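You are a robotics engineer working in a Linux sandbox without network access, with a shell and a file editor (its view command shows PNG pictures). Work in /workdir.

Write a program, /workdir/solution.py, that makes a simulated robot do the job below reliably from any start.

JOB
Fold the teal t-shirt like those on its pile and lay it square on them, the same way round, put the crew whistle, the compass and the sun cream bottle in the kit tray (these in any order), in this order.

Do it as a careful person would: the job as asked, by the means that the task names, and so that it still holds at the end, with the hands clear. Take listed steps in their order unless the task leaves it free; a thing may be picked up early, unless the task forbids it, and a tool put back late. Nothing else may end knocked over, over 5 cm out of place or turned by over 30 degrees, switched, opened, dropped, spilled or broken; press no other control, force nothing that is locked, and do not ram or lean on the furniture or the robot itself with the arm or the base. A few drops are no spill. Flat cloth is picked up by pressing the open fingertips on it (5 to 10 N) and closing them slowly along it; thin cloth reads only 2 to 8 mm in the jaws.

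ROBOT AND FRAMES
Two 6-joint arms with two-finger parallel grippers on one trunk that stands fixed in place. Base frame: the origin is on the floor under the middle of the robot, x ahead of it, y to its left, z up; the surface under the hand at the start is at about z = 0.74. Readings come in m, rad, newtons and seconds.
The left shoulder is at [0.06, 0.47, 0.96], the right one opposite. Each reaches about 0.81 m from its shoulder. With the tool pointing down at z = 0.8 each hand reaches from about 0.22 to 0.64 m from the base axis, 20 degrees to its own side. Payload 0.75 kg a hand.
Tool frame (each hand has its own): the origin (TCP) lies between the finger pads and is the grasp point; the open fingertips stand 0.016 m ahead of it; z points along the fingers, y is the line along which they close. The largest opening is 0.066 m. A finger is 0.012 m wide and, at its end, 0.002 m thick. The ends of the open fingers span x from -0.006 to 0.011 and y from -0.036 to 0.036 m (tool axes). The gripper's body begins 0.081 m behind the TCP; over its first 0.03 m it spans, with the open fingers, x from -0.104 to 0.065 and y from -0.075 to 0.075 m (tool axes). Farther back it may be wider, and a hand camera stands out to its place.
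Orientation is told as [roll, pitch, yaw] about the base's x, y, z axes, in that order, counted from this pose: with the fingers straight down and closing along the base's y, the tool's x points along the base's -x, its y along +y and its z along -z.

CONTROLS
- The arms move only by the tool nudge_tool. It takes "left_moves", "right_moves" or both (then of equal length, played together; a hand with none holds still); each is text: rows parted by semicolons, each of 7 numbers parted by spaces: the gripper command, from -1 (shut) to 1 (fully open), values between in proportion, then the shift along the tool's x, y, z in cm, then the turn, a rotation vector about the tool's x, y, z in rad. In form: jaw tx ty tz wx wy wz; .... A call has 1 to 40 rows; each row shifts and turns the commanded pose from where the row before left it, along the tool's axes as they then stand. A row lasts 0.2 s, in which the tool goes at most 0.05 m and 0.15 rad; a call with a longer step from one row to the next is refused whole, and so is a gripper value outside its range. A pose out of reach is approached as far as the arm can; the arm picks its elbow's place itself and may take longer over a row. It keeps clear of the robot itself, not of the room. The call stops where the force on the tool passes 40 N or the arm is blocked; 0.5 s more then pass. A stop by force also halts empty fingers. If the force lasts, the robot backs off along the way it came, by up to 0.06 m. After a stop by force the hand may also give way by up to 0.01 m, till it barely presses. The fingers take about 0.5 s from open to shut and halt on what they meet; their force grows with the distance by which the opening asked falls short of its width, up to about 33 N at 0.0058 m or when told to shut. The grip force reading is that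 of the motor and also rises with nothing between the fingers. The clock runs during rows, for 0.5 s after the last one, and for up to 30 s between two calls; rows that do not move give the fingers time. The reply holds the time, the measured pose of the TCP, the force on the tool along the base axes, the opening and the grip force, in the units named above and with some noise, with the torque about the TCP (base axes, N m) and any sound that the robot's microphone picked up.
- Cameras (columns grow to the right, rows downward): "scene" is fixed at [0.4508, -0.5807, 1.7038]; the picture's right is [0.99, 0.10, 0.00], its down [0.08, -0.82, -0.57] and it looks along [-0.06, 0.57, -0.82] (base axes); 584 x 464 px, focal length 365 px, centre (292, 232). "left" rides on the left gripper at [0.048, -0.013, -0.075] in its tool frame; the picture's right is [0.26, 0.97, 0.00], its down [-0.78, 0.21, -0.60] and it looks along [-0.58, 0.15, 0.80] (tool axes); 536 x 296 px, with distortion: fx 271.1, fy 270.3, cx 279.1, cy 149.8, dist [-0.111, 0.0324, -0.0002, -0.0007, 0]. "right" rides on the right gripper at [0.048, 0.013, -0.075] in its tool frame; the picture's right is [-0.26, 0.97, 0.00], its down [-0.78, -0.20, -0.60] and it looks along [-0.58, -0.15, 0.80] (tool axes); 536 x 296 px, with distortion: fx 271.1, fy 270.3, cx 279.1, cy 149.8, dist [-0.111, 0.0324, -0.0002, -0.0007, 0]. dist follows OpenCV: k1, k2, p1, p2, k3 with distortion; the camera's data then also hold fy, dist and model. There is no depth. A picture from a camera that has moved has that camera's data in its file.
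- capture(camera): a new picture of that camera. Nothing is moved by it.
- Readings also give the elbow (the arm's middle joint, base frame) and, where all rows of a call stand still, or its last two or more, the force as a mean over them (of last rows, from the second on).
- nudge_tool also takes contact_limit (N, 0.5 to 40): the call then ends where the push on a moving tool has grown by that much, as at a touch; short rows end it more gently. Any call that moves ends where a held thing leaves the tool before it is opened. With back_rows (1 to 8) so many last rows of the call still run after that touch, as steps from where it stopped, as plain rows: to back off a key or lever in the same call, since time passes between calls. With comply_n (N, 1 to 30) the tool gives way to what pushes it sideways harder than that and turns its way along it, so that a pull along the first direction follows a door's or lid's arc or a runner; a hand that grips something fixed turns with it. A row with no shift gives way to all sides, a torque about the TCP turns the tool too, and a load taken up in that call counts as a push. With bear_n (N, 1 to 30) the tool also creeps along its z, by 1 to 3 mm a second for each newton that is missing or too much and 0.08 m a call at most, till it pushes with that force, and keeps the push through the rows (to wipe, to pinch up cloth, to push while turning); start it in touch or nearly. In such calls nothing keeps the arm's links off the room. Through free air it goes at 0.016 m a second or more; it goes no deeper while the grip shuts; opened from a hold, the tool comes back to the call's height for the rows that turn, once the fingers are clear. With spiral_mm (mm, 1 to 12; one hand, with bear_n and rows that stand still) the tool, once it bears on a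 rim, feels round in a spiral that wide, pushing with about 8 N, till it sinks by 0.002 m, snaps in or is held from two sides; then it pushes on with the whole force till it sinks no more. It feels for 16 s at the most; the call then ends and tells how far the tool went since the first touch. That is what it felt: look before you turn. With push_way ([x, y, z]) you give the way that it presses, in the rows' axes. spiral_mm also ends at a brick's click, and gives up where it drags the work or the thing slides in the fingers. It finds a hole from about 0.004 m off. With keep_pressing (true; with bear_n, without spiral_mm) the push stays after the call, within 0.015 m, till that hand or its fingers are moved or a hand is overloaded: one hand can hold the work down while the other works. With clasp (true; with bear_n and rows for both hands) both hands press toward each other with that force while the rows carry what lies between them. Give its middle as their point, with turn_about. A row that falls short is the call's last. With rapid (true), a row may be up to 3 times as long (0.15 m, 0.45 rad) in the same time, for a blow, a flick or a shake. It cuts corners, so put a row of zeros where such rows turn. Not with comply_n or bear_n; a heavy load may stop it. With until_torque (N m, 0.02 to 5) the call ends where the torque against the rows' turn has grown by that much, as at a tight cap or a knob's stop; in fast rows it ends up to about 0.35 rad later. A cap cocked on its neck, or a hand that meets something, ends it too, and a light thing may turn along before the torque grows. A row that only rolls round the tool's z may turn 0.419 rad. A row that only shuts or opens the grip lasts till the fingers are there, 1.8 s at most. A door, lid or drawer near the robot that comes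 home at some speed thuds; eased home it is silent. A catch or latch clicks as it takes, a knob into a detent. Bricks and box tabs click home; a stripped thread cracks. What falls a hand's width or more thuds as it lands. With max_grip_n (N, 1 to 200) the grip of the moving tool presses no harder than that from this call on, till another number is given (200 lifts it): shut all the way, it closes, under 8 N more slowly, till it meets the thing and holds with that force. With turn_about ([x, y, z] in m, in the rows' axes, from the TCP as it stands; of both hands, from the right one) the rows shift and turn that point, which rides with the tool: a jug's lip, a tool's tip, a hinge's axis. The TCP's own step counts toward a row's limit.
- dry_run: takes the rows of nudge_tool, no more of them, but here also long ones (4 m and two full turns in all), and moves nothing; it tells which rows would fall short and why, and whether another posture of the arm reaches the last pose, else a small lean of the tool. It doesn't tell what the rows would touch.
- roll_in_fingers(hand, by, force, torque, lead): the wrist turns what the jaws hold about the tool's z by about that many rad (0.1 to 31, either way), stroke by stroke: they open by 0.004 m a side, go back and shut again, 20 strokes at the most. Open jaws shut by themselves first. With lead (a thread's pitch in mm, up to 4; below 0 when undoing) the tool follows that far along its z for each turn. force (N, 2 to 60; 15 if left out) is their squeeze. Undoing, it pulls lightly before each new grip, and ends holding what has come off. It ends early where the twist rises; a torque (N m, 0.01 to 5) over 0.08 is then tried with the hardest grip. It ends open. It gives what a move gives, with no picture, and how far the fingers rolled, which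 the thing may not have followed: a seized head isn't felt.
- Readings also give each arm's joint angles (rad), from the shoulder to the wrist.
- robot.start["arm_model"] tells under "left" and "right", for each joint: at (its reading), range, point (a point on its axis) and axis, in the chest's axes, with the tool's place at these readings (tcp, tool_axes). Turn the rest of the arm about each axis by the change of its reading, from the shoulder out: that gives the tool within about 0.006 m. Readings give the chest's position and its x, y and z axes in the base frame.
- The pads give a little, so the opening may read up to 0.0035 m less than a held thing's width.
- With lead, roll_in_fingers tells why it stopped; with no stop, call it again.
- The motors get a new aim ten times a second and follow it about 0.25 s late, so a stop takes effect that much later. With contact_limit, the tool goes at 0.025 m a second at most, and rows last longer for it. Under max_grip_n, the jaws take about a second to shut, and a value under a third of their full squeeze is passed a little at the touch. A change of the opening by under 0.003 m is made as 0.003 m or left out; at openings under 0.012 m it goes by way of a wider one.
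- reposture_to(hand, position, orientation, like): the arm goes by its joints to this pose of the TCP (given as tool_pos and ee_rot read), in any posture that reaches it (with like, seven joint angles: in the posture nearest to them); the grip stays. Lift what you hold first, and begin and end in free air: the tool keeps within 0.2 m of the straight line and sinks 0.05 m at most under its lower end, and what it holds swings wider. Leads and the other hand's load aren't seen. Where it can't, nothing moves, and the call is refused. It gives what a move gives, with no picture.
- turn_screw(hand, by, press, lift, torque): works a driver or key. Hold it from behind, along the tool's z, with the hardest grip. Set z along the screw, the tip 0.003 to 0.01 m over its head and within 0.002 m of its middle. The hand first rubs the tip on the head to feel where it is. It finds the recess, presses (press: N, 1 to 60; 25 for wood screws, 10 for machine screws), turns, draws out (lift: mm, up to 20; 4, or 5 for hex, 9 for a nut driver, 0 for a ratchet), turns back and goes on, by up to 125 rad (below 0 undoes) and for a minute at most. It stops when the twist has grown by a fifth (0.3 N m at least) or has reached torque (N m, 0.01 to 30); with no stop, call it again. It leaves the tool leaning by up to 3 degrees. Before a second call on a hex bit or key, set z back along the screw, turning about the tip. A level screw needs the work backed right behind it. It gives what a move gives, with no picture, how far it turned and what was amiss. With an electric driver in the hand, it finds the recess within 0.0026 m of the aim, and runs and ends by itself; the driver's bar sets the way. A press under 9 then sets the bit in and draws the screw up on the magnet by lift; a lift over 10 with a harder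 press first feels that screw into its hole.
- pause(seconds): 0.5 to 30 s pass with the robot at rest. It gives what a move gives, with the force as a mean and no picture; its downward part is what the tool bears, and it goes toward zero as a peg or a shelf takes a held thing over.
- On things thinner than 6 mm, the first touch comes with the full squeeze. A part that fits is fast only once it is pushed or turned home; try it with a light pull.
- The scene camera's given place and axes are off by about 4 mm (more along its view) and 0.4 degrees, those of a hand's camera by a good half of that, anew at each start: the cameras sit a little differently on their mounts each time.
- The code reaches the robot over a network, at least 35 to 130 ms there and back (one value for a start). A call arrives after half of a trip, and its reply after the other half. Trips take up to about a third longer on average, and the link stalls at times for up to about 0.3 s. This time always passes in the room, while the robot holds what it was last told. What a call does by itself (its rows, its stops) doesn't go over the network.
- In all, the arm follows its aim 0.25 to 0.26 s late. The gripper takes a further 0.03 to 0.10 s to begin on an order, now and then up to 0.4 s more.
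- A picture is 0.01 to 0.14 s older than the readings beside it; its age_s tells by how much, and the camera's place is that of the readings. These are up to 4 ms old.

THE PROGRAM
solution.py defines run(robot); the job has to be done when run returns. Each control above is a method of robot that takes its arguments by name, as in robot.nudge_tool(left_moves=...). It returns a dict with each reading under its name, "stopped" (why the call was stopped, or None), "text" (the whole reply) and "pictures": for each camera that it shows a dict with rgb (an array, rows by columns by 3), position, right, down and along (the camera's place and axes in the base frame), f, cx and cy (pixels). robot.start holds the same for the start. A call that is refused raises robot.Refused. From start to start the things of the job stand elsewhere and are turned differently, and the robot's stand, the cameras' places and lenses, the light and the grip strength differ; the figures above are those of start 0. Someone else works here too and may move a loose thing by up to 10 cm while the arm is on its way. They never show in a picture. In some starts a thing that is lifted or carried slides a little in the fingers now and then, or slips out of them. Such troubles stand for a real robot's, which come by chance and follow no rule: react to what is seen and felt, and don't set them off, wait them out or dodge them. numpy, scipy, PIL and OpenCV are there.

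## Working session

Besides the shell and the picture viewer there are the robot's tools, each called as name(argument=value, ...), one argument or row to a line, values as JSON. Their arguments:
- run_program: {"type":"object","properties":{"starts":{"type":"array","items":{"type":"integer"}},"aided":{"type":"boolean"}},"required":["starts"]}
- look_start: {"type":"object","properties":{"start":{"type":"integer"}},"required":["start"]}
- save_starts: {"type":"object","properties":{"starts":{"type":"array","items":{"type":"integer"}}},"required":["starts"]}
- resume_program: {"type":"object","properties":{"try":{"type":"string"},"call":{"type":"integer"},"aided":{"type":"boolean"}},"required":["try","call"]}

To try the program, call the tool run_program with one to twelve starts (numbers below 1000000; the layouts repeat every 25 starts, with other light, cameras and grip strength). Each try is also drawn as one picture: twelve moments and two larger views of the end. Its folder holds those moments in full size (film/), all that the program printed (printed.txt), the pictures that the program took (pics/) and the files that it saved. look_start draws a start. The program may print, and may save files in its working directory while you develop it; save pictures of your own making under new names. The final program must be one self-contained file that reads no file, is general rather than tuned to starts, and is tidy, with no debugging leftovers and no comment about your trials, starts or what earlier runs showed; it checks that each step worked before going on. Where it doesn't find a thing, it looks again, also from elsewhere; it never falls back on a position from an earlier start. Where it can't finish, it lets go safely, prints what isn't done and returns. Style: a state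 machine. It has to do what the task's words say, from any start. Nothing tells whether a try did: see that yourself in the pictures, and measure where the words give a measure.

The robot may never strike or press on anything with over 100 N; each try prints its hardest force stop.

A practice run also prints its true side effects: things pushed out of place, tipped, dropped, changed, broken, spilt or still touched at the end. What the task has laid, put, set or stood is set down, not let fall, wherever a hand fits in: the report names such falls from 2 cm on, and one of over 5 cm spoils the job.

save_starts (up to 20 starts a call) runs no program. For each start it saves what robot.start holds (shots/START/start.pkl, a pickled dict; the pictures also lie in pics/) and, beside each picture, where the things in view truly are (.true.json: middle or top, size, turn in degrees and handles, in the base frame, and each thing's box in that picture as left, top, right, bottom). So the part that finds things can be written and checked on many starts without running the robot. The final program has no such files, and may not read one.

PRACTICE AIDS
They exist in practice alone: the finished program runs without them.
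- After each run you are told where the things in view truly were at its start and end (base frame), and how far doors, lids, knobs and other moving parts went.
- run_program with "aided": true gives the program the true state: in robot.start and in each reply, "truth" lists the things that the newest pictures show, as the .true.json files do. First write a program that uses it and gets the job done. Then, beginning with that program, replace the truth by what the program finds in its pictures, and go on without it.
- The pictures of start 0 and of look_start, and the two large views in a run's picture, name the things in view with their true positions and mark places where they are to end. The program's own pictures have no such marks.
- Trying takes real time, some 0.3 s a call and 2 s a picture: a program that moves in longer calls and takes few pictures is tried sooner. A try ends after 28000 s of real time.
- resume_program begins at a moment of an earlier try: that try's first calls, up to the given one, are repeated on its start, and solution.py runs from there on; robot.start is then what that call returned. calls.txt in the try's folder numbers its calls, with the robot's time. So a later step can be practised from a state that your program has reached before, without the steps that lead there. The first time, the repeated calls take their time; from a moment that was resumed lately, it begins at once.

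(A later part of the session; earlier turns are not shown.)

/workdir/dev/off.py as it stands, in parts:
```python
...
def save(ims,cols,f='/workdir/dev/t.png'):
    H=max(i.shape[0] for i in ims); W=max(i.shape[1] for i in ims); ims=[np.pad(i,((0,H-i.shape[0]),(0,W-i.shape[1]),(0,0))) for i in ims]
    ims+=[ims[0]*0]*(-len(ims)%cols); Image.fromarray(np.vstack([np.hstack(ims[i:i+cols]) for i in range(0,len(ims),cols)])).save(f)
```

```bash
cd /workdir; sed -n 520,1000p solution.py
```

```text
        keep = match_outline(shirt.local(places), normals, OUTLINE)[0] < 0.04
        keep &= np.linalg.norm(shirt.local(places) - (0.44, 0.0), axis=1) > 0.06
        if view.arm:
            keep &= np.linalg.norm(places - view.position[:2], axis=1) < 0.35
        if keep.sum() > 20:
            shots.append((view, view.rays(pixels[keep][::3]), normals[keep][::3]))

    def laid(view, rays, values):
        position, axes = view.placed(values[3:])
        return shirt.moved(*values[:3]).local(meet_level(position, rays @ axes.T, CLOTH))

    values, fits = np.zeros(33), {}
    for tolerance in [0.02] * 3 + [0.01] * 2 + [0.004] * 3 + [0.002] * 3:
        normal, pull = np.diag((0.003 / spread) ** 2), (0.003 / spread) ** 2 * values
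        fits = {camera: [] for camera in spans}
        for view, rays, normals in shots:
            own = np.r_[0, 1, 2, spans[view.camera]]
            points = laid(view, rays, values[own])
            distance, anchor, facing = match_outline(points, normals, OUTLINE)
            weight = (1.0 if view.arm else 0.5) / (1 + (distance / tolerance) ** 2)
            slope = np.stack([((laid(view, rays, values[own] + 1e-5 * nudge) - points) * facing).sum(1) / 1e-5
                              for nudge in np.eye(len(own))], 1)
            normal[np.ix_(own, own)] += slope.T @ (slope * weight[:, None])
            pull[own] += slope.T @ (weight * ((points - anchor) * facing).sum(1))
            fits[view.camera] += list(distance < 0.004)
        values -= np.linalg.solve(normal, pull)
    return (shirt.moved(*values[:3]), {camera: values[span] for camera, span in spans.items()},
            {camera: np.mean(fit or [0.0]) for camera, fit in fits.items()})


def rectangle(u0, u1, half_width):
    return np.array([(u0, half_width), (u1, half_width), (u1, -half_width), (u0, -half_width)])


def fit_outline(views, frame, outline, centre, radius, z=CLOTH, reach=0.03, turn_spread=0.05):
    """Moves the frame so that the outline lies on the cloth's edge within a radius of a point of the frame.

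    Gives the new frame and the length of edge that fits along u and along v.
    """
    seen = [cloth_outline(view, z)[1:] for view in views]
    places, normals = (np.vstack(part) for part in zip(*seen))
    near = np.linalg.norm(frame.local(places) - centre, axis=1) < radius
    places, normals = places[near], normals[near]
    if len(places) < 10:
        return frame, np.zeros(2)
    pivot, outline = frame.moved(*centre), outline - centre
    prior, values = (0.01 / np.array([0.02, 0.02, turn_spread])) ** 2, np.zeros(3)
    for tolerance in reach * np.array([1, 1, 0.5, 0.25, 0.15, 0.1, 0.1]):
        fitted = pivot.moved(*values)
        points = fitted.local(places)
        distance, anchor, facing = match_outline(points, normals @ np.array([fitted.u, fitted.v]).T, outline)
        weight = 1 / (1 + (distance / tolerance) ** 2) ** 2
        slope = np.c_[facing, points[:, 0] * facing[:, 1] - points[:, 1] * facing[:, 0]]
        values += np.linalg.solve(slope.T @ (slope * weight[:, None]) + np.diag(prior),
                                  slope.T @ (weight * ((points - anchor) * facing).sum(1)) - prior * values)
    good = distance < 0.005
    cells = [np.unique(np.round(points[good & (np.abs(facing[:, 1 - i]) > 0.4)] / 0.004), axis=0) for i in (0, 1)]
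    return pivot.moved(*values).moved(*-np.asarray(centre)), 0.004 * np.array([len(c) for c in cells])


def side_of(view, frame, direction, low, high, z):
    """How far out along a direction of the frame the cloth's edge lies, between two corners of a window."""
    _, places, normals = cloth_outline(view, z)
    points, facing = frame.local(places), normals @ np.array([frame.u, frame.v]).T @ direction
    inside = (facing > 0.8) & (points > low).all(1) & (points < high).all(1)
    return np.median(points[inside] @ direction) if inside.sum() > 8 else np.nan


def corner_of(view, guess, outward, z=CLOTH + 0.002):
    """The point of the cloth's edge near the guess that lies farthest outward, or the guess if too little is seen."""
    places = cloth_outline(view, z)[1]
    places = places[np.linalg.norm(places - guess, axis=1) < 0.05]
    if len(places) < 15:
        return guess
    reach = places @ outward
    return places[reach > np.sort(reach)[-3] - 0.003].mean(0)


def cloth_area(view, frame, u_range, v_range):
    """How much cloth is seen on the table in a window of the frame."""
    return view.sample(cloth_and_table(view)[0], grid(frame, u_range, v_range, 0.004), CLOTH).sum() * 0.004 ** 2


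# ---------------------------------------------------------------- folding the shirt

HEM_FOLD, SLEEVE_FOLD = 0.091, 0.095   # the side folds' distance from the shirt's middle
HEM_AT = 0.187                         # how far out the hem is to lie: clear of the robot, with the shoulders in reach
HEM_GRIP, SLEEVE_GRIP = np.array([0.032, 0.1415]), np.array([0.305, 0.2145])
SHOULDERS = np.array([(0.3, 0.088), (0.431, 0.088), (0.4458, 0.0513), (0.435, 0.0),
                      (0.4458, -0.0513), (0.431, -0.088), (0.3, -0.088)])
PRESS_REACH = 0.705                    # how far from its shoulder an arm can still press on the table
CREST = 0.575                          # how far out the shoulders are lifted
DRAPE = 0.288                          # how far the hem then lies behind them
LAY_DOWN = [(0.20, 0.205, 0.0), (0.12, 0.135, 0.0), (0.06, 0.068, 0.09), (0.022, 0.035, 0.95)]    # from the hem, height, twist


class Pinch:
    """A pinch at the cloth's edge: one finger on the cloth at a spot, the other outward of it on the table.

    As they close, the fingers lean inward by the scoop, which keeps the outer one on the table beside thick cloth.
    They have got all the layers that they should if they stay the least gap apart.
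    """

    def __init__(self, spot, outward, yaw, gap, lean=(0.0, 0.0), force=12.0, thickness=0.0, scoop=0.0, least=0.0):
        self.spot, self.outward, self.yaw, self.gap = spot, outward, yaw, gap
        self.lean, self.force, self.thickness, self.scoop, self.least = np.array(lean, float), force, thickness, scoop, least

    def pose(self, arm, height, gap=None):
        """The hand's pose with the lower fingertip at this height over the table."""
        gap = self.gap if gap is None else gap
        pose = Pose(self.spot, TABLE, self.yaw, self.lean - self.outward * self.scoop * (1 - gap / self.gap), gap)
        axes = arm.place(pose)[1]
        across = axes[:, 1] * np.sign(axes[:2, 1] @ self.outward)
        return pose.but(by=across[:2] * gap / 2, up=height + abs(across[2]) * (gap / 2 + 0.002) + 0.006 * abs(axes[2, 0]))


def holds_cloth(arm):
    return 0.0012 < arm.gap < 0.02


def draw(rig, paths, step):
    """Moves hands that hold the cloth."""
    rig.move(paths, step=step)
    if not all(holds_cloth(rig.arms[hand]) for hand in paths):
        raise Failed('the cloth slipped from the fingers')


def hover(rig, pinches, height=0.05):
    paths = {}
    for hand, pinch in pinches.items():
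        arm = rig.arms[hand]
        over = pinch.pose(arm, pinch.thickness + height)
        paths[hand] = [over]
        if np.linalg.norm(over.xy - arm.goal.xy) > 0.04:
            paths[hand] = [arm.goal.but(z=max(0.86, arm.goal.z)), over.but(z=max(0.86, over.z)), over]
    rig.move(paths)


def press_and_close(rig, pinches):
    """Presses the open fingertips down and closes them along the table. Gives the hands that got no cloth."""
    arms = rig.arms
    rig.move({hand: [pinch.pose(arms[hand], pinch.thickness + 0.016)] for hand, pinch in pinches.items()})
    depth = {hand: (pinch.force - 3) * arms[hand].give(pinch.spot) - 0.002 for hand, pinch in pinches.items()}
    rig.move({hand: [pinch.pose(arms[hand], 0.006), pinch.pose(arms[hand], -depth[hand])]
              for hand, pinch in pinches.items()}, step=0.01, loaded=True, may_stop=True)
    for _ in range(3):
        light = {hand: pinch for hand, pinch in pinches.items() if arms[hand].force[2] < 0.75 * pinch.force}
        if not light:
            break
        for hand, pinch in light.items():
            depth[hand] += max(0.0015, (pinch.force - max(3, arms[hand].force[2])) * arms[hand].give(pinch.spot))
        rig.move({hand: [pinch.pose(arms[hand], -depth[hand])] for hand, pinch in light.items()}, loaded=True, may_stop=True)
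    rig.move({hand: [pinch.pose(arms[hand], -depth[hand] - 0.03 * (pinch.gap - gap), gap)
                     for gap in np.linspace(pinch.gap, 0, round(pinch.gap / 0.009) + 1)[1:]]
              for hand, pinch in pinches.items()}, loaded=True, may_stop=True)
    return [hand for hand, pinch in pinches.items() if not holds_cloth(arms[hand]) or arms[hand].gap < pinch.least]


def pinch_up(rig, hands, plan, look_first=False):
    """Pinches the cloth with these hands. plan(hand, view) gives a pinch, by a hand's picture if there is one."""
    pinches = {hand: plan(hand, None) for hand in hands}
    for attempt, tip_over in enumerate((0.0, 0.04, -0.03, 0.07)):
        hover(rig, pinches)
        if look_first or attempt:
            pinches = {hand: plan(hand, rig.look(hand)) for hand in pinches}
        for hand, pinch in pinches.items():
            pinch.lean -= pinch.outward * tip_over
            pinch.least *= attempt < 3
            sideways = pinch.outward[::-1] * (1, -1)
            for _ in range(6 * (pinch.spot[0] < 0.3)):
                if rig.clears_body(hand, pinch.pose(rig.arms[hand], -0.008).but(by=(-0.005, 0.0))):
                    break
                pinch.lean -= 0.06 * sideways * np.sign(sideways[0])
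        pinches = {hand: pinches[hand] for hand in press_and_close(rig, pinches)}
        if not pinches:
            return
        rig.move({hand: [pinch.pose(rig.arms[hand], 0.003), pinch.pose(rig.arms[hand], 0.02)] for hand, pinch in pinches.items()})
    raise Failed('the cloth could not be pinched')


def let_go(rig, onward, sweep):
    """Opens the hands a little, strokes the pinched cloth flat in the direction given for each, and lifts them."""
    rig.grip(onward, 0.025)
    swept = {hand: rig.arms[hand].goal.but(by=direction * sweep, up=-0.004) for hand, direction in onward.items()}
    rig.move({hand: [pose, pose.but(by=onward[hand] * 0.005, up=0.09)] for hand, pose in swept.items()}, step=0.025)


def fold_over(rig, hand, target, height):
    """Carries the pinched cloth over an arc to a target, lays it down and lets go."""
    arm = rig.arms[hand]
    begin, path = arm.goal.but(xy=arm.tip[:2]), []
    for angle in np.linspace(0, math.pi, 7)[1:]:
        part = (1 - math.cos(angle)) / 4 + angle / (2 * math.pi)
        path.append(begin.but(by=(target - begin.xy) * part,
                              z=TABLE + height * math.sin(angle) + 0.021 * part + (0.008 if angle < 2 else 0)))
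    draw(rig, {hand: path}, 0.025)
    rig.grip([hand], 0.05)
    rig.move({hand: [arm.goal.but(by=unit(target - begin.xy) * 0.01, z=0.87)]}, step=0.025)


def calibration_views(rig, shirt):
    """Pictures of the flat shirt's edge from both hands in several postures."""
    views = []
    for u, v, z, yaw in ((0.07, 0.15, 0.86, 1.57), (0.17, 0.12, 0.88, 1.57), (0.19, 0.17, 0.86, 0.0), (0.31, 0.21, 0.89, -1.57)):
        paths = {}
        for hand in HANDS:
            spot = np.maximum(shirt.at(u, SIDE[hand] * v), (0.30, -1.0))
            paths[hand] = [Pose(spot, z, shirt.angle + SIDE[hand] * yaw, gap=OPEN)]
            if not views:
                paths[hand].insert(0, paths[hand][0].but(z=0.93))
        rig.move(paths)
        views += [rig.look(hand) for hand in HANDS]
    return views


def fold_hem_corners(rig, shirt):
    """Draws the shirt in by its hem, so that its shoulders come within reach, and folds the hem's corners in."""
    grip_u, grip_v = HEM_GRIP

    def plan(hand, view):
        side, frame = SIDE[hand], shirt
        if view:
            frame = fit_outline([view], shirt, OUTLINE, (grip_u + 0.02, side * 0.1665), 0.08)[0]
        return Pinch(frame.at(grip_u, side * grip_v), side * shirt.v, shirt.angle, 0.037, -side * shirt.v * 0.02 - shirt.u * 0.28)

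    pinch_up(rig, HANDS, plan)
    pull = shirt.origin[0] - HEM_AT
    if pull > 0.005:
        held = {hand: rig.arms[hand].goal.but(xy=rig.arms[hand].tip[:2], z=TABLE + 0.008) for hand in HANDS}
        drawn = {hand: pose.but(by=-shirt.u * pull + SIDE[hand] * shirt.v * 0.003) for hand, pose in held.items()}
        draw(rig, {hand: [held[hand], drawn[hand]] for hand in HANDS}, 0.015)
        shirt = shirt.moved(u=-pull)
    for hand in ('right', 'left'):
        side = SIDE[hand]
        fold_over(rig, hand, shirt.at(grip_u, side * (2 * HEM_FOLD - grip_v - 0.006)), 0.75 * (grip_v - HEM_FOLD))
        rig.move({hand: [Pose(shirt.at(0.24, side * 0.2), 0.87, shirt.angle, gap=0.04)]})
    return shirt


def fold_sleeves(rig, shirt, hands):
    """Folds the sleeves over the back; they have swung a little about the neck, toward the hem.

    The second fold draws its shoulder inward, so that one is left to the arm that has reach to spare.
    """
    grip_u, grip_v = SLEEVE_GRIP

    def plan(hand, view):
        side = SIDE[hand]
        frame = shirt.moved(0.44, side * 0.05, side * 0.21).moved(-0.44, -side * 0.05)
        if view:
            frame = fit_outline([view], frame, OUTLINE, (0.305, side * 0.23), 0.09, turn_spread=0.15)[0]
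        return Pinch(frame.at(grip_u, side * grip_v), side * shirt.v, shirt.angle, 0.036, -side * shirt.v * 0.02, 9.0)

    pinch_up(rig, hands, plan, look_first=True)
    for hand in sorted(hands, key=lambda hand: SIDE[hand] * (shirt.origin[1] + 0.02)):
        side = SIDE[hand]
        fold_over(rig, hand, shirt.at(grip_u - 0.005, side * (2 * SLEEVE_FOLD - grip_v - 0.004)), 0.75 * (grip_v - SLEEVE_FOLD))
        rig.move({hand: [Pose(shirt.at(0.16, side * 0.24), 0.9, shirt.angle + side * 0.6, gap=0.04)]})


def fold_in_half(rig, shirt, views):
    """Brings the shoulders over to the hem, which turns the shirt's front up. Gives the packet's frame.

    The hands twist only at the end, which lays the collar flat; in the air it would open the side folds.
    """
    top = fit_outline(views.values(), shirt, SHOULDERS, (0.435, 0.0), 0.08, CLOTH + 0.002, turn_spread=0.01)[0]

    def plan(hand, view):
        side = SIDE[hand]
        outward, inward = heading(top.angle + side * math.pi / 4), heading(top.angle - side * math.pi / 4)
        spot = corner_of(view or views[hand], top.at(0.43, side * 0.088), heading(top.angle + side * 0.95)) - 0.037 * outward
        radius = rig.arms[hand].radius(spot + outward * 0.025)
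        spot, tilt = spot - inward * max(0.0, radius - PRESS_REACH), np.clip(5.6 * (radius - 0.59), 0.45, 0.66)
        return Pinch(spot, outward, top.angle - side * math.pi / 4, 0.051, inward * tilt - outward * 0.02, 14.0, 0.012)

    pinch_up(rig, HANDS, plan)
    strip = Frame(shirt.origin, math.atan2(*(top.at(0.42, 0) - shirt.origin)[::-1]))
    grips = {hand: strip.local(rig.arms[hand].tip) for hand in HANDS}
    length, crest = np.mean([grip[0] for grip in grips.values()]), CREST - strip.origin[0]
    hem = crest - DRAPE
    places = [(length, 0.03, 0.0), (length - 0.01, 0.11, 0.0), (crest, 0.21, 0.0)] + [(hem + u, *rest) for u, *rest in LAY_DOWN]
    paths = {hand: [] for hand in HANDS}
    for hand in HANDS:
        side, begin = SIDE[hand], rig.arms[hand].goal
        for (u, height, twist), part in zip(places, (0.0, 0.2, 0.5, 0.75, 1.0, 1.0, 1.0)):
            paths[hand].append(Pose(strip.at(u, grips[hand][1] + side * 0.006 * min(1, 0.5 + part)), TABLE + height,
                                    begin.yaw - side * twist, begin.lean * (1 - part) - side * strip.v * 0.42 * part))
    draw(rig, paths, 0.03)
    let_go(rig, {hand: -strip.u for hand in HANDS}, 0.03)
    rig.move({hand: [Pose((0.34, strip.origin[1] + SIDE[hand] * 0.3), 0.95, gap=0.04)] for hand in HANDS})
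    return strip.moved(u=hem + 0.19, angle=math.pi)


# ---------------------------------------------------------------- stacking the shirt

PILE_TOP = TABLE + 0.042
PILE_LENGTH, PILE_WIDTH = 0.229, 0.189
PRINT_AT = (0.091, 0.003)              # the middle of the print's white parts on a folded shirt
SAIL_BEARING = -0.62                   # which way its yellow sail lies from there
GRIP_TO_PIVOT = 0.175                  # a packet drawn by its fold turns about a point this far behind the grip
PIVOT_AT = (0.44, 0.025)               # where it has room to turn
OVERSWING = 0.22                       # how much farther it turns than the hand
SWING_DRIFT = 0.025                    # how far it would drift toward the hand's side in each quarter turn
SIDE_GRIP = 0.107                      # how far from the fold the packet's side is pinched
BALANCE = 0.114                        # drawn from this far from the fold, it would follow without turning
DRAG_STRETCH = 0.019                   # how much the pinched side gives when the packet is drawn by it


class Packet:
    """A folded shirt. Its frame has its origin in the middle of the fold, and u points to the collar."""

    def __init__(self, frame, length=PILE_LENGTH, width=PILE_WIDTH):
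        self.frame, self.length, self.width = frame, length, width
        self.middle = frame.moved(u=length / 2)

    def distance(self, xy):
        return np.linalg.norm(np.maximum(0, np.abs(self.middle.local(xy)) - (self.length / 2, self.width / 2)))

    def lies_like(self, other, shift, angle):
        return (np.linalg.norm(self.middle.origin - other.middle.origin) < shift
                and abs(wrap(self.frame.angle - other.frame.angle)) < angle)


def measure_packet(view, guess, z):
    """The folded shirt that lies about at this frame with its edges at this height, or None."""
    frame, fit = fit_outline([view], guess, rectangle(0, 0.4, PILE_WIDTH / 2), (0.07, 0.0), 0.16, z, turn_spread=0.2)
    sides = np.array([side_of(view, frame, (-1, 0), (-0.03, -0.05), (0.03, 0.05), z),
                      side_of(view, frame, (0, 1), (0.02, 0.06), (0.2, 0.13), z),
                      side_of(view, frame, (1, 0), (0.16, -0.025), (0.28, 0.025), z - 0.008) + 0.011,
                      side_of(view, frame, (0, -1), (0.02, -0.13), (0.2, -0.06), z)])
    sides = np.where(np.isnan(sides), (PILE_LENGTH - 0.008, PILE_WIDTH) * 2 - np.roll(sides, 2), sides)
    if fit.sum() < 0.12 or np.isnan(sides).any():
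        return None
    fold, left, collar, right = sides
    return Packet(frame.moved(-fold, (left - right) / 2), fold + collar, left + right)


def lettering_angle(view, frame, z):
    """How far the line of white letters near the fold is turned against a packet's frame; None if it isn't seen."""
    places = grid(frame, (0.025, 0.085), (-0.075, 0.075), 0.0015)
    red = view.sample(view.rgb[..., 0].astype(np.float32), places, z)
    cloth = view.sample(cloth_and_table(view)[0], places, z) > 0
    if cloth.mean() < 0.4:
        return None
    letters = frame.local(places[red > max(1.5 * np.median(red[cloth]), (np.median(red[cloth]) + red.max()) / 2)])

    def sharpness(angle):
        counts = np.histogram(letters @ heading(angle), 120, (-0.005, 0.115))[0]
        return (np.diff(cv2.GaussianBlur(counts[None].astype(float), (0, 0), 1.5)) ** 2).sum()

    return max(np.arange(-0.25, 0.25, 0.005), key=sharpness) if len(letters) > 150 else None


def packet_by_print(view, near, z):
    """The folded shirt near this place, placed roughly by the print on its front, or None if that isn't seen."""
    places = grid(Frame(near, 0.0), (-0.22, 0.22), (-0.22, 0.22), 0.002)
    cloth = view.sample(cloth_and_table(view)[0], places, z)
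    if not cloth.any():
        return None
    rim = max(cv2.findContours(cloth, cv2.RETR_EXTERNAL, cv2.CHAIN_APPROX_SIMPLE)[0], key=cv2.contourArea)
    front = cv2.erode(cv2.fillConvexPoly(np.zeros_like(cloth), cv2.convexHull(rim), 1), square(15)) > 0
    red, _, blue = view.sample(view.rgb.astype(np.float32), places, z).transpose(2, 0, 1)
    ink = front & (red > 2.2 * np.median(red[cloth > 0]))
    white, yellow = places[ink & (blue >= 0.5 * red)], places[ink & (blue < 0.5 * red)]
    if min(len(white), len(yellow)) < 30:
        return None
    bearing = math.atan2(*(yellow.mean(0) - white.mean(0))[::-1])
    return Packet(Frame(white.mean(0), bearing - SAIL_BEARING).moved(*-np.array(PRINT_AT)))


def find_packet(rig, frame):
    """Looks for the folded shirt where it should lie, and then where its print shows it to be and from other sides."""
    guess = Packet(frame)
    rig.make_room('right')
    for yaw in (-1.57, -1.57, -0.7, 0.2, -1.2):
        view = rig.look_down('right', guess.frame.at(0.11, 0), 1.16, yaw)
        seen = packet_by_print(view, guess.middle.origin, TABLE + 0.025) or guess
        packet = measure_packet(view, guess.frame, TABLE + 0.012)
        if packet and packet.lies_like(guess, 0.06, 0.45) and packet.lies_like(seen, 0.05, 0.35):
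            return packet
        guess = seen
    raise Failed('the folded shirt is not to be seen')


def find_pile(rig, guess, beside):
    """Looks for the pile where it was last seen, and then all over the table to the right of a line."""
    outline, z = rectangle(0, PILE_LENGTH - 0.008, PILE_WIDTH / 2), PILE_TOP - 0.008
    spots = [np.array(spot) for spot in ((0.38, -0.33), (0.38, -0.52), (0.56, -0.35), (0.56, -0.55))]
    if guess:
        spots.insert(0, guess.middle.origin)
    rig.make_room('right')
    for _ in range(7):
        spot = spots.pop(0) if len(spots) > 1 else spots[0]
        view = rig.look_down('right', spot, 1.18)
        frame = find_shape(view, outline, z, 0.7, (0.15, -0.8), (0.85, beside))
        pile = frame and measure_packet(view, frame, z)
        if pile and np.linalg.norm(pile.middle.origin - spot) < 0.035:
            middle = pile.middle.moved(angle=(lettering_angle(view, pile.frame, PILE_TOP) or 0.0) - 0.01)
            return Packet(middle.moved(u=-PILE_LENGTH / 2))
        if frame:
            spots.insert(0, frame.at(PILE_LENGTH / 2, 0))
    raise Failed('the pile is not to be seen')


def swing_path(arm, fold, angle):
    """Frames of the grip as the packet is drawn out and then round, by the arm's side, till its collar points this way."""
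    pivot, path = fold.moved(u=0.01 + GRIP_TO_PIVOT), []
    while len(path) < 80 and (rest := abs(wrap(pivot.angle - angle)) - OVERSWING) > 1e-3:
        ahead = pivot.moved(u=-0.015)
        if pivot.origin[0] < PIVOT_AT[0] and pivot.u[0] < -0.5 and arm.radius(ahead.at(-GRIP_TO_PIVOT, 0)) < 0.705:
            aside = wrap(math.atan2(pivot.origin[1] - PIVOT_AT[1], -0.25) - pivot.angle)
            pivot = ahead.moved(angle=np.clip(aside, -0.05, 0.05) * (arm.side > 0))
        else:
            step = min(0.1, rest) * arm.side
            pivot = Frame(pivot.at(-0.001, 0) - (0.0, SWING_DRIFT * step * abs(pivot.u[0])), pivot.angle + step)
        path.append(pivot.moved(u=-GRIP_TO_PIVOT))
    return path


def swing_round(rig, packet, angle):
    """Draws the packet round by its fold till it heads this way. Gives the frame where it should then lie."""
    hand = rig.nearer_hand(packet.frame.origin - (0.0, 0.015))
    arm, inset = rig.arms[hand], 0.036
    if arm.radius(packet.frame.origin) > 0.66:
        raise Failed("the shirt's fold is out of reach")
    fold = Frame(packet.frame.origin, wrap(packet.frame.angle + arm.side * math.pi / 2) - arm.side * math.pi / 2)
    across = arm.side * math.pi / 2

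    def plan(hand, view):
        outward = np.sign(fold.v @ (fold.origin - arm.shoulder[:2])) * np.clip(8 * (arm.radius(fold.origin) - 0.59), 0, 0.7)
        edge = side_of(view, fold, (-1, 0), (-0.03, -0.03), (0.05, 0.03), TABLE + 0.01) if view else 0.0
        return Pinch(fold.at(inset - np.nan_to_num(edge), 0), -fold.u, fold.angle + across, inset + 0.018,
                     fold.u * 0.04 + fold.v * outward, force=14.0, thickness=0.02)

    rig.make_room(hand)
    pinch_up(rig, [hand], plan)
    grips = swing_path(arm, fold, angle)
    path = [arm.goal.but(z=TABLE + 0.028)] + [Pose(grip.origin, TABLE + 0.028, grip.angle + across) for grip in grips]
    onward = -grips[-1].u
    draw(rig, {hand: path + [path[-1].but(z=TABLE + 0.018, by=onward * 0.005, lean=onward * 0.1)]}, 0.025)
    let_go(rig, {hand: onward}, 0.01)
    return Frame(grips[-1].at(-0.03, 0), angle)


def brush_collar(rig, packet):
    """Strokes the fingertips over the packet toward the neck, which lays down a collar that has curled back."""
    hand = rig.nearer_hand(packet.frame.at(packet.length, 0))
    rig.make_room(hand)
    stroke = [Pose(packet.frame.at(u, 0), TABLE + height, packet.frame.angle, gap=0.036)
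              for u, height in ((0.08, 0.14), (0.08, 0.04), (0.16, 0.026), (0.25, 0.016), (0.26, 0.1))]
    rig.move({hand: [rig.arms[hand].goal.but(z=max(0.88, rig.arms[hand].goal.z))] + stroke[:1]})
    rig.move({hand: stroke[1:]}, step=0.02)


def draw_onto(rig, packet, pile):
    """Draws the packet by its right side up over the pile's edge and across it."""
    arm, inset, frame = rig.arms['right'], 0.044, packet.middle

    def plan(hand, view):
        edge = side_of(view, frame, (0, -1), (-0.04, -0.13), (0.04, -0.03), TABLE + 0.01) if view else np.nan
        edge = packet.width / 2 if np.isnan(edge) else edge
        return Pinch(packet.frame.at(SIDE_GRIP, inset - edge), -frame.v, frame.angle, inset + 0.018, frame.v * 0.13,
                     force=11.5, thickness=0.02, scoop=0.3, least=0.0057)

    pinch_up(rig, ['right'], plan)
    grip_u, grip_v = frame.local(arm.tip)
    end = grip_v - DRAG_STRETCH
    places = [(PILE_WIDTH / 2 + 0.04, 0.075), (PILE_WIDTH / 2 - 0.04, 0.075),
              (end + 0.05, 0.05), (end, 0.022), (end + 0.01, 0.02)]
    twist = np.clip(13 * (grip_u + packet.length / 2 - BALANCE), -0.2, 0.2)
    path = [Pose(pile.middle.at(grip_u - 0.001, v), PILE_TOP + height, pile.frame.angle + twist) for v, height in places]
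    draw(rig, {'right': [arm.goal.but(z=TABLE + 0.03)] + path}, 0.02)
    let_go(rig, {'right': -pile.frame.v}, 0.025)


def lie_on_pile(view, pile):
    """How far the cloth reaches beyond the pile's edges, and whether the top shirt's print lies as the pile's did."""
    beyond = np.array([pile.distance(place) for place in cloth_outline(view, PILE_TOP)[1]] + [0.0] * 10)
    top = packet_by_print(view, pile.middle.origin, PILE_TOP + 0.028)
    return np.sort(beyond[beyond < 0.2])[-10], bool(top) and top.lies_like(pile, 0.035, 0.25)
```

```bash
cd /workdir; sed -n 1000,1500p solution.py
```

```text
# ---------------------------------------------------------------- seeing the kit

def oval(half_u, half_v, rounding):
    """A rectangle with rounded corners."""
    angles = np.linspace(0, 2 * math.pi, 20, endpoint=False) + math.pi / 20
    ring = np.c_[np.cos(angles), np.sin(angles)]
    return rounding * ring + np.sign(ring) * (half_u - rounding, half_v - rounding)


class Shape:
    """One way for a thing to rest, as upright prisms, the first round the place where it is gripped.

    The jaws should close along v, or within the slack (rad) of it. It looks the same after a turn by the period.
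    """

    def __init__(self, outlines, height, cap=0.0, grip_height=0.003, period=math.pi, slack=0.4):
        self.outlines, self.height, self.top = outlines, height, height + cap
        self.grip_height, self.period, self.slack = grip_height, period, slack

    def width(self, angle=0.0):
        """What the jaws meet when they are turned by this angle against the thing."""
        return np.ptp(self.outlines[0] @ heading(angle + math.pi / 2))

    def silhouette(self, view, frame, corner, size):
        image = np.zeros(size[::-1], np.uint8)
        for outline in self.outlines:
            points = [np.c_[frame.world(outline), np.full(len(outline), z)] for z in (TABLE, TABLE + self.height)]
            pixels = np.round(16 * (view.project(np.vstack(points)) - corner)).astype(np.int32)
            cv2.fillConvexPoly(image, cv2.convexHull(pixels), 1, shift=4)
        return image > 0


class Thing:
    """A rigid thing: its hue (degrees; None for grey), least saturation, how far apart its coloured parts lie, its shapes."""

    def __init__(self, name, hue, saturation, span, shapes):
        self.name, self.hue, self.saturation, self.span, self.shapes = name, hue, saturation, span, shapes


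BARREL, MOUTHPIECE = oval(0.0115, 0.0115, 0.0115), rectangle(0.0, 0.039, 0.004)
WHISTLE = Thing('whistle', (85, 150), 0.3, 0.0,
                [Shape([BARREL, MOUTHPIECE + (0, 0.0075)], 0.019, period=2 * math.pi),
                 Shape([BARREL, MOUTHPIECE - (0, 0.0075)], 0.019, period=2 * math.pi),
                 Shape([rectangle(-0.025, 0.025, 0.0095)], 0.016)])
COMPASS = Thing('compass', (-20, 21), 0.24, 0.052, [Shape([oval(0.024, 0.024, 0.024)], 0.018, period=0.0, slack=math.pi)])
BOTTLE = Thing('sun cream bottle', (33, 58), 0.55, 0.052,
               [Shape([oval(0.021, 0.014, 0.011)], 0.068, cap=0.018, grip_height=0.035, slack=math.pi),
                Shape([oval(0.035, 0.021, 0.005)], 0.026),
                Shape([oval(0.035, 0.014, 0.005)], 0.038, grip_height=0.01)])
TRAY = Thing('kit tray', None, 0.0, 0.0, [Shape([rectangle(-0.085, 0.085, 0.075)], 0.035)])
KIT = (COMPASS, WHISTLE, BOTTLE)


class Sighting:
    """Where a thing is, how it rests, how well that fits the picture and how much of it was in view."""

    def __init__(self, frame, shape, fit, in_view):
        self.frame, self.shape, self.fit, self.in_view = frame, shape, fit, in_view

    @property
    def footprint(self):
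        return cv2.convexHull(self.frame.world(np.vstack(self.shape.outlines)).astype(np.float32))

    def at(self, xy):
        return Sighting(Frame(xy, self.frame.angle), self.shape, self.fit, self.in_view)

    def distance(self, xy):
        """How far a point is from the thing's rim."""
        return abs(cv2.pointPolygonTest(self.footprint, tuple(map(float, xy)), True))


def over_table(xy):
    return (xy[..., 0] > 0.185) & (xy[..., 0] < 0.8) & (np.abs(xy[..., 1]) < 0.76)


def colour_masks(view, thing):
    """Masks of the thing's colour over the table, and of the robot, which may hide some of it."""
    smooth = cv2.GaussianBlur(view.rgb, (0, 0), 0.7).astype(np.float32)
    hue, saturation, value = cv2.cvtColor(smooth, cv2.COLOR_RGB2HSV).transpose(2, 0, 1)
    pixels = np.dstack(np.meshgrid(*map(np.arange, hue.shape[::-1])))
    inside = over_table(view.on_level(pixels, TABLE + 0.02)).reshape(hue.shape)
    table = inside & (value > 100) & (hue > 25) & (hue < 70) & (saturation > 0.14) & (saturation < 0.45)
    table_saturation, table_value = (np.median(saturation[table]), np.median(value[table])) if table.any() else (0.25, 180)
    robot = (value < 0.42 * table_value) & (saturation < 0.42)
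    if thing.hue is None:
        mask = (saturation < 0.68 * table_saturation) & (value > 0.45 * table_value)
    else:
        low, high = thing.hue
        mask = ((hue - low) % 360 < high - low) & (saturation > thing.saturation) & (value > 0.2 * table_value)
    mask = cv2.morphologyEx((mask & inside & ~robot).astype(np.uint8), cv2.MORPH_OPEN, square(3 if thing.hue is None else 1))
    return cv2.morphologyEx(mask, cv2.MORPH_CLOSE, square(3)), cv2.dilate(cv2.erode(robot.astype(np.uint8), square(4)), square(7))


def fit_blob(view, shapes, rim, robot):
    """The place and the one of these shapes whose silhouette covers a blob best."""
    left, top, width, height = cv2.boundingRect(rim)
    margin = max(width, height) // 2 + 4
    corner, size = np.array([left, top]) - margin, (width + 2 * margin, height + 2 * margin)
    visible = cv2.warpAffine(1 - robot, np.c_[np.eye(2), -corner], size) > 0
    blob = (cv2.fillPoly(np.zeros(size[::-1], np.uint8), [rim - corner], 1) > 0) & visible
    best = None

    def middle(mask, shape):
        return view.on_level(np.argwhere(mask).mean(0)[::-1] + corner, TABLE + shape.height / 2)[0]

    for shape in shapes if blob.any() else []:
        aim = middle(blob, shape)
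        for angle in np.arange(0, shape.period + 1e-3, math.radians(5)):
            frame = Frame(aim, angle)
            for _ in range(3):
                drawn = shape.silhouette(view, frame, corner, size) & visible
                frame = Frame(frame.origin + aim - middle(drawn, shape), angle) if drawn.any() else frame
            drawn = shape.silhouette(view, frame, corner, size)
            fit = (drawn & blob).sum() / (drawn & visible | blob).sum()
            if best is None or fit > best.fit:
                best = Sighting(frame, shape, fit, (drawn & visible).sum() / max(1, drawn.sum()))
    return best


def patches(view, mask, span):
    """The rims of a mask's patches, in groups: those within a span of a larger one belong to it."""
    groups = []
    for rim in sorted(cv2.findContours(mask, cv2.RETR_EXTERNAL, cv2.CHAIN_APPROX_NONE)[0], key=len, reverse=True):
        place = view.on_level(rim.mean(0), TABLE + 0.02)[0]
        group = next((rims for middle, rims in groups if np.linalg.norm(place - middle) < span), None)
        if group is None:
            groups.append((place, [rim]))
        elif len(rim) > 0.1 * len(group[0]):
            group.append(rim)
    return [rims for _, rims in groups]


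def find_thing(view, thing, shapes=None):
    """The best sighting of a thing in a picture, in any of its shapes or in one of these, or None."""
    mask, robot = colour_masks(view, thing)
    cloth, sightings = cloth_and_table(view)[0], []
    footprint = sum(cv2.contourArea(outline.astype(np.float32)) for outline in thing.shapes[0].outlines)
    for rims in patches(view, mask, thing.span):
        rim = cv2.convexHull(np.vstack(rims)) if len(thing.shapes[0].outlines) == 1 else rims[0]
        if not 0.3 < cv2.contourArea(view.on_level(rim, TABLE + 0.02).astype(np.float32)) / footprint < 8:
            continue
        around = cv2.polylines(np.zeros_like(mask), [rim], True, 1, 9) > mask
        if cloth[around].mean() < 0.4:
            sightings.append(fit_blob(view, shapes or thing.shapes, rim, robot))
    least_fit = 0.55 if view.arm else 0.3
    sightings = [seen for seen in sightings if seen and seen.fit > least_fit and seen.in_view > 0.3]
    return max(sightings, key=lambda seen: seen.fit * seen.in_view, default=None)


# ---------------------------------------------------------------- handling the kit

TRAY_FLOOR = 0.004
RELAYS = np.array([(0.40, 0.0), (0.47, -0.04), (0.34, 0.05)])      # where one hand sets a thing down for the other
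SEARCH_SPOTS = [np.array(spot) for spot in ((0.36, 0.42), (0.54, 0.42), (0.32, 0.60), (0.52, 0.60), (0.58, -0.30), (0.58, -0.50),
                                            (0.45, 0.15), (0.45, -0.10), (0.36, -0.58), (0.28, 0.20), (0.28, -0.10))]
SLOTS = {COMPASS: (-0.02, -0.03, math.pi / 2), WHISTLE: (-0.022, 0.036, 0.0), BOTTLE: (0.04, 0.0, 0.0)}    # u is toward the robot


class Survey:
    """Where the tray and the things of the kit were last seen."""

    def __init__(self, rig):
        self.rig, self.seen, self.latest = rig, {}, {}

    def note(self, view):
        self.latest = {thing: find_thing(view, thing) for thing in (TRAY,) + KIT}
        for thing, seen in self.latest.items():
            if seen and (thing not in self.seen or view.arm and seen.fit > 0.7 and seen.in_view > 0.9):
                self.seen[thing] = seen
        return self.latest

    def locate(self, thing):
        """Looks at the thing from straight above: where it was last seen, and then all over the table."""
        if thing not in self.seen:
            self.note(self.rig.look('scene'))
        spots, second_looks = list(SEARCH_SPOTS), 4
        if thing in self.seen:
            last = self.seen[thing].frame.origin
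            spots = [last] + sorted(spots, key=lambda spot: np.linalg.norm(spot - last))
        while spots:
            spot = spots.pop(0)
            hand = self.rig.nearer_hand(spot)
            self.rig.make_room(hand)
            yaw = SIDE[hand] * (1.57, 0.6)[second_looks % 2]
            seen = self.note(self.rig.look_down(hand, spot, 1.16 if thing is TRAY else 1.08, yaw))[thing]
            plain = seen and (seen.fit > 0.65 and seen.in_view > 0.9 or not second_looks)
            if plain and np.linalg.norm(seen.frame.origin - spot) < 0.07:
                self.seen[thing] = seen
                return seen
            if seen and second_looks:
                spots.insert(0, seen.frame.origin)
                second_looks -= 1
        self.seen.pop(thing, None)
        raise Failed('the %s is not to be seen' % thing.name)

    def others(self, thing):
        return [seen for other, seen in self.seen.items() if other is not thing]


def inside_tray(seen, tray):
    return seen and (np.abs(tray.frame.local(seen.footprint[:, 0])) < (0.088, 0.078)).all()


def grip_pose(shape, xy, yaw, tilt, gap):
    """The pose with the pads round a thing that stands on the table, the fingers tilted in the pads' plane."""
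    lean = tilt * heading(yaw)
    beyond = lean * min(FINGERTIP, (shape.height - shape.grip_height) / 2)
    return Pose(xy + beyond, TABLE + shape.grip_height + 0.011 * abs(tilt), yaw, lean, gap)


def turns_of(angle, period):
    """The yaws within the wrist's range that differ from this one by whole periods."""
    return [yaw for yaw in wrap(angle, period) + period * np.arange(-8, 9) if abs(yaw) < 1.9]


def easiest(rig, hand, poses, cost):
    """The cheapest of the poses that clears the robot; a lean that the arm has to add counts as a cost."""
    arm = rig.arms[hand]

    def whole_cost(pose):
        return cost(pose) + 3 * np.linalg.norm(arm.leaning(pose).lean - pose.lean) + 0.1 * abs(pose.yaw)

    def clear(pose):
        return pose.xy[0] > 0.33 or rig.clears_body(hand, pose.but(by=(-0.006, 0.0), up=-0.004))

    poses = sorted(poses, key=whole_cost)
    return next(filter(clear, poses[:30]), poses[0])


def plan_grip(rig, hand, seen, obstacles):
    """The pose in which to grip a thing: square to it, upright, and with room for the fingers, as far as can be."""
    shape, poses = seen.shape, []

    def askew(yaw):
        return abs(wrap(yaw - seen.frame.angle, math.pi))

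    def cost(pose):
        fingers = [Frame(pose.xy, pose.yaw).at(0, side * (pose.gap / 2 + 0.006)) for side in (1, -1)]
        room = min([other.distance(finger) for other in obstacles for finger in fingers] + [0.02])
        return np.linalg.norm(pose.lean) + 40 * (0.02 - room) + (0.8 * askew(pose.yaw) if shape.period else 0.0)

    for yaw in turns_of(seen.frame.angle, math.pi / 8):
        if askew(yaw) < shape.slack:
            gap = min(OPEN, shape.width(yaw - seen.frame.angle) + 0.024)
            poses += [grip_pose(shape, seen.frame.origin, yaw, tilt, gap) for tilt in np.linspace(-0.9, 0.9, 13)]
    pose = rig.arms[hand].leaning(easiest(rig, hand, poses, cost))
    return pose.but(up=abs(pose.axes[2, 1]) * pose.gap / 2)


def pick_up(rig, hand, thing, seen, obstacles):
    """Grips the thing after a last look at it. Gives how far the fingers are tilted against the thing."""
    arm, shape = rig.arms[hand], seen.shape
    rig.make_room(hand)
    pose = plan_grip(rig, hand, seen, obstacles)
    clear = shape.height + 0.01 - shape.grip_height
    over = pose.shifted((0.012, 0.0, -clear - 0.04)).but(gap=OPEN)
    rig.move({hand: [over.but(z=max(0.9, over.z)), over]})
    again = find_thing(rig.look(hand), thing, [other for other in thing.shapes if other.height == shape.height])
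    if not again or np.linalg.norm(again.frame.origin - seen.frame.origin) > 0.025:
        raise Failed('the %s is no longer where it was' % thing.name)
    twist = wrap(again.frame.angle - seen.frame.angle, math.pi) if shape.period else 0.0
    pose = pose.but(by=again.frame.origin - seen.frame.origin, yaw=pose.yaw + np.clip(twist / 2, -0.15, 0.15))
    rig.move({hand: [pose.shifted((0.0, 0.0, -clear))]})
    rig.move({hand: [pose]}, step=0.015)
    if arm.force[2] > 8:
        rig.move({hand: [pose.but(z=arm.tip[2] + 0.004)]})
    rig.grip([hand], 0.0)
    if not 0.6 * shape.width() < arm.gap < pose.gap - 0.008:
        raise Failed('the fingers missed the %s' % thing.name)
    return math.atan2(-arm.axes[2, 0], -arm.axes[2, 2])


def check_hold(arm, width):
    if arm.gap < 0.6 * width:
        raise Failed('the thing slipped from the fingers')


def carry(rig, hand, shape, via, end, obstacles):
    """Carries a thing to just above a pose: low over the table and over what is in the way, with room to slide down."""
    arm = rig.arms[hand]
    begin, width, room = arm.goal, arm.gap, max(0.009, 0.35 * shape.height)
    route = [begin.xy]
    for corner in via + [end.xy]:
        route += list(np.linspace(route[-1], corner, 2 + int(np.linalg.norm(corner - route[-1]) / 0.02))[1:])
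    path, z = [], end.z + max(0.02, room)
    for i, xy in enumerate(route):
        z = max([z] + [end.z + height + room for distance, height in obstacles if min(map(distance, route[i:i + 2])) < 0.045])
        path.append(begin.toward(end, i / (len(route) - 1)).but(xy=xy, z=z))
    rig.move({hand: path}, step=0.025)
    check_hold(arm, width)


def set_down(rig, hand, end):
    """Lowers what the hand holds to a pose and lets go. If it meets something on the way, lifts it again and gives False."""
    arm = rig.arms[hand]
    over, width = arm.goal, arm.gap
    rig.lower(hand, end.z)
    check_hold(arm, width)
    if arm.tip[2] > end.z + 0.016:
        rig.move({hand: [over]}, step=0.015)
        return False
    rig.grip([hand], min(OPEN, arm.gap + 0.014))
    clear = arm.goal.shifted((0.0, 0.0, -0.06))
    rig.move({hand: [clear, clear.but(z=0.92)]}, step=0.02)
    return True


def slot_poses(thing, seen, grip_yaw, tilt, tray):
    """The poses that put the held thing in its place in the tray."""
    frame = min((tray.frame.moved(angle=quarter * math.pi / 2) for quarter in range(4)), key=lambda frame: frame.u[0])
    u, v, angle = SLOTS[thing]
    if thing is BOTTLE and seen.shape is not thing.shapes[0]:
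        angle = math.pi / 2
    outline = np.vstack(seen.shape.outlines)
    middle = (outline.min(0) + outline.max(0)) / 2
    poses = []
    for yaw in turns_of(frame.angle + angle, math.pi):
        gripped = Frame(frame.at(u, v), seen.frame.angle + yaw - grip_yaw).at(*-middle)
        poses.append(grip_pose(seen.shape, gripped, yaw, tilt, 0.0).but(up=TRAY_FLOOR))
    return poses


# ---------------------------------------------------------------- the job

MOST_VISITS = 8                        # to one state, for one thing


class Job:
    """The state machine. Each state does one step, checks it and gives the next state."""

    def __init__(self, robot):
        self.rig = Rig(robot)
        self.survey = Survey(self.rig)
        self.shirt = self.shoulder_views = self.guess = self.packet = self.pile = None
        self.sleeves_out, self.brushed = HANDS, 0
        self.tray = self.thing = self.seen = self.hand = self.tilt = None
        self.stacked, self.packed, self.to_pack = False, set(), list(KIT)

    def run(self):
        retry_from = {self.find_shirt: self.find_shirt, self.fold_sleeves: self.check_sleeves, self.pick_up: self.find_thing,
                      **dict.fromkeys((self.swing, self.brush_collar, self.stack), self.check_packet),
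                      **dict.fromkeys((self.check_tray, self.find_thing, self.pass_on, self.put_in_tray), self.check_tray)}
        state, visits = self.find_shirt, Counter()
        while state:
            visits[state, self.thing] += 1
            if visits[state, self.thing] > MOST_VISITS:
                print('%s: tried too often' % state.__name__)
                state = self.give_up
            try:
                state = state()
            except Exception as reason:
                print('%s: %s' % (state.__name__, reason))
                self.rig.let_go_safely()
                state = retry_from.get(state)
        self.finish()

    def give_up(self):
        """Leaves a thing of the kit that cannot be packed and goes on with the next. Anything else ends the job."""
        if not self.thing:
            return None
        self.to_pack.remove(self.thing)
        self.thing = None
        return self.check_tray

    def finish(self):
        self.rig.let_go_safely()
        try:
            self.rig.park()
        except Failed as reason:
            print('park: %s' % reason)
        undone = [] if self.stacked else ['the t-shirt is not folded square onto its pile']
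        undone += ['the %s is not in the kit tray' % thing.name for thing in KIT if thing not in self.packed]
        print('Not done: ' + '; '.join(undone) if undone else 'The job is done.')

    def find_shirt(self):
        rig, sought = self.rig, (OUTLINE, CLOTH, 0.42, (0.1, -0.7), (0.95, 0.7))
        rig.park()
        scene = rig.look('scene')
        shirt = find_shape(scene, *sought)
        if shirt:
            shirt = calibrate([scene], shirt)[0]
        else:
            shirt = find_shape(rig.look_down('right', np.array([0.42, 0.0]), 1.22), *sought)
        if not shirt:
            raise Failed('the flat shirt is not to be seen')
        shirt, errors, fits = calibrate([scene] + calibration_views(rig, shirt), shirt)
        if min(fits['left'], fits['right']) < 0.6:
            raise Failed("the hands' pictures do not fit the shirt's outline")
        rig.correct(errors)
        self.survey.note(scene)
        self.shirt = shirt
        return self.fold_hem

    def fold_hem(self):
        self.shirt = fold_hem_corners(self.rig, self.shirt)
        return self.fold_sleeves

    def fold_sleeves(self):
        fold_sleeves(self.rig, self.shirt, self.sleeves_out)
        return self.check_sleeves

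    def check_sleeves(self):
        shirt = self.shirt
        self.shoulder_views = {hand: self.rig.look_down(hand, shirt.at(0.36, SIDE[hand] * 0.09), 1.05, -SIDE[hand] * 0.6)
                               for hand in HANDS}
        self.sleeves_out = [hand for hand, view in self.shoulder_views.items()
                            if cloth_area(view, shirt, (0.2, 0.42), sorted((SIDE[hand] * 0.14, SIDE[hand] * 0.22))) > 0.003]
        return self.fold_sleeves if self.sleeves_out else self.fold_in_half

    def fold_in_half(self):
        self.guess = fold_in_half(self.rig, self.shirt, self.shoulder_views)
        return self.check_packet

    def check_packet(self):
        self.packet = find_packet(self.rig, self.guess)
        self.guess = self.packet.frame
        self.pile = find_pile(self.rig, self.pile, self.packet.middle.origin[1] - 0.12)
        if abs(wrap(self.packet.frame.angle - self.pile.frame.angle)) > 0.45:
            return self.swing
        return self.brush_collar if self.packet.length < 0.214 and self.brushed < 2 else self.stack

    def swing(self):
        self.guess = swing_round(self.rig, self.packet, self.pile.frame.angle)
        return self.check_packet

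    def brush_collar(self):
        self.brushed += 1
        brush_collar(self.rig, self.packet)
        return self.check_packet

    def stack(self):
        draw_onto(self.rig, self.packet, self.pile)
        return self.check_stack

    def check_stack(self):
        for yaw in (-1.57, -0.7):
            overhang, aligned = lie_on_pile(self.rig.look_down('right', self.pile.middle.at(0, 0.04), 1.2, yaw), self.pile)
            self.stacked = overhang < 0.03 and aligned
            if self.stacked:
                break
        if overhang > 0.06:
            raise Failed('the shirt has not come onto the pile')
        return self.check_tray

    def check_tray(self):
        self.tray = self.survey.locate(TRAY)
        self.packed = {thing for thing in KIT if inside_tray(self.survey.latest[thing], self.tray)}
        return self.find_thing

    def find_thing(self):
        for self.thing in self.to_pack:
            if self.thing not in self.packed:
                self.seen = self.survey.locate(self.thing)
                if not inside_tray(self.seen, self.tray):
                    return self.pick_up
                self.packed.add(self.thing)
        return None

    def pick_up(self):
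        rig, place = self.rig, self.seen.frame.origin
        packer = rig.nearer_hand(self.tray.frame.origin)
        self.hand = packer if rig.arms[packer].radius(place) < 0.64 else rig.nearer_hand(place)
        self.tilt = pick_up(rig, self.hand, self.thing, self.seen, self.survey.others(self.thing))
        return self.put_in_tray if self.hand == packer else self.pass_on

    def pass_on(self):
        arm = self.rig.arms[self.hand]
        via = np.array([np.clip(arm.goal.xy[0], 0.45, 0.58), arm.side * 0.1])
        relay = max(RELAYS, key=lambda spot: min([0.06] + [other.distance(spot) for other in self.survey.others(self.thing)]))
        end = self.carry([via], [grip_pose(self.seen.shape, relay, yaw, self.tilt, 0.0) for yaw in turns_of(0.0, math.pi / 8)])
        if not set_down(self.rig, self.hand, end):
            raise Failed('the %s met something on its way down' % self.thing.name)
        return self.check_tray

    def put_in_tray(self):
        end = self.carry([], slot_poses(self.thing, self.seen, self.rig.arms[self.hand].goal.yaw, self.tilt, self.tray))
        if set_down(self.rig, self.hand, end):
            return self.check_tray
        print('put_in_tray: the %s met something on its way down' % self.thing.name)
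        return self.pass_on

    def carry(self, via, poses):
        """Carries the held thing to above the easiest of these poses and gives that. Notes where the thing has got to."""
        arm = self.rig.arms[self.hand]
        end = easiest(self.rig, self.hand, poses, lambda pose: 0.1 * abs(pose.yaw - arm.goal.yaw))
        obstacles = [(other.distance, other.shape.top) for other in self.survey.others(self.thing)]
        obstacles.append((self.pile.distance, PILE_TOP + 0.035 - TABLE))
        try:
            carry(self.rig, self.hand, self.seen.shape, via, end, obstacles)
        finally:
            self.survey.seen[self.thing] = self.seen.at(arm.tip[:2])
        return end


def run(robot):
    Job(robot).run()
```

```bash
cd /workdir; cat runs/049_start800/calls.txt | sed -n 135,200p | cut -c1-220; ls runs/049_start800/film; cat dev/off.py
```

```text
135 235.5 s nudge_tool
136 236.6 s nudge_tool
137 237.4 s nudge_tool
138 239.1 s nudge_tool
139 240.6 s nudge_tool
140 242.1 s nudge_tool
141 245.4 s nudge_tool
142 246.4 s nudge_tool
143 246.4 s capture
144 250.1 s nudge_tool
145 250.2 s capture
146 254.2 s nudge_tool
147 257.7 s nudge_tool
148 257.8 s capture
149 258.8 s nudge_tool
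150 259.9 s nudge_tool
151 260.9 s nudge_tool
152 265.9 s nudge_tool
153 266.6 s nudge_tool
154 269.4 s nudge_tool
155 270.1 s nudge_tool
156 272.7 s nudge_tool
157 274.4 s nudge_tool
158 274.5 s capture
159 275.5 s nudge_tool
160 276.3 s nudge_tool
161 277.2 s nudge_tool
162 278.0 s nudge_tool
163 281.9 s nudge_tool
00_0s.png
01_16s.png
02_34s.png
03_54s.png
04_74s.png
05_91s.png
06_119s.png
07_142s.png
08_171s.png
09_200s.png
10_239s.png
11_282s.png
import pickle,json,time,sys,glob,os
from PIL import Image
for f in sorted(glob.glob('/workdir/src/[a-f]*.py')): exec(open(f).read())
np.set_printoptions(precision=3,suppress=True,linewidth=200)
def load(run,st,name):
    p=pickle.load(open(f'/workdir/runs/{run}_start{st}/{name}.pkl','rb')); v=View('scene',p,None,np.zeros(6)); v.truth=p.get('truth'); return v
def ortho(v,z,x0,x1,y0,y1,res):
    return v.sample(v.rgb,grid(Frame((x1,y1),math.pi),(0,x1-x0),(0,y1-y0),res),z)
def draw(im,P,x1,y1,res,col,closed=True):
    q=np.round((np.array([y1,x1])-np.asarray(P)[:,::-1])/res*8).astype(np.int32)
    if closed: cv2.polylines(im,[q],True,col,1,cv2.LINE_AA,3)
    else:
        for a in q//8: cv2.circle(im,(int(a[0]),int(a[1])),0,col,-1)
def save(ims,cols,f='/workdir/dev/t.png'):
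    H=max(i.shape[0] for i in ims); W=max(i.shape[1] for i in ims); ims=[np.pad(i,((0,H-i.shape[0]),(0,W-i.shape[1]),(0,0))) for i in ims]
    ims+=[ims[0]*0]*(-len(ims)%cols); Image.fromarray(np.vstack([np.hstack(ims[i:i+cols]) for i in range(0,len(ims),cols)])).save(f)
```

```bash
cd /workdir; python3 -c "
from PIL import Image
fs=['142_left','144_right','147_right','173_left','175_right','179_left','190_left']
ims=[Image.open(f'runs/049_start800/pics/{f}.png').convert('RGB') for f in fs]
W,H=536,296
m=Image.new('RGB',(W*3,H*3))
for i,im in enumerate(ims): m.paste(im,((i%3)*W,(i//3)*H))
m.save('dev/t.png')
"; sed -n 110,136p runs/049_start800/calls.txt
```

```text
110 197.0 s nudge_tool
111 199.4 s nudge_tool
112 200.3 s nudge_tool
113 202.9 s nudge_tool
114 206.5 s nudge_tool
115 206.5 s capture
116 209.2 s nudge_tool
117 209.2 s capture
118 213.3 s nudge_tool
119 213.3 s capture
120 214.4 s nudge_tool
121 215.5 s nudge_tool
122 216.4 s nudge_tool
123 222.9 s nudge_tool
124 223.6 s nudge_tool
125 225.9 s nudge_tool
126 226.7 s nudge_tool
127 228.1 s nudge_tool
128 228.9 s nudge_tool
129 230.6 s nudge_tool
130 231.3 s nudge_tool
131 232.1 s nudge_tool
132 232.8 s nudge_tool
133 233.6 s nudge_tool
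134 234.7 s nudge_tool
135 235.5 s nudge_tool
136 236.6 s nudge_tool
```

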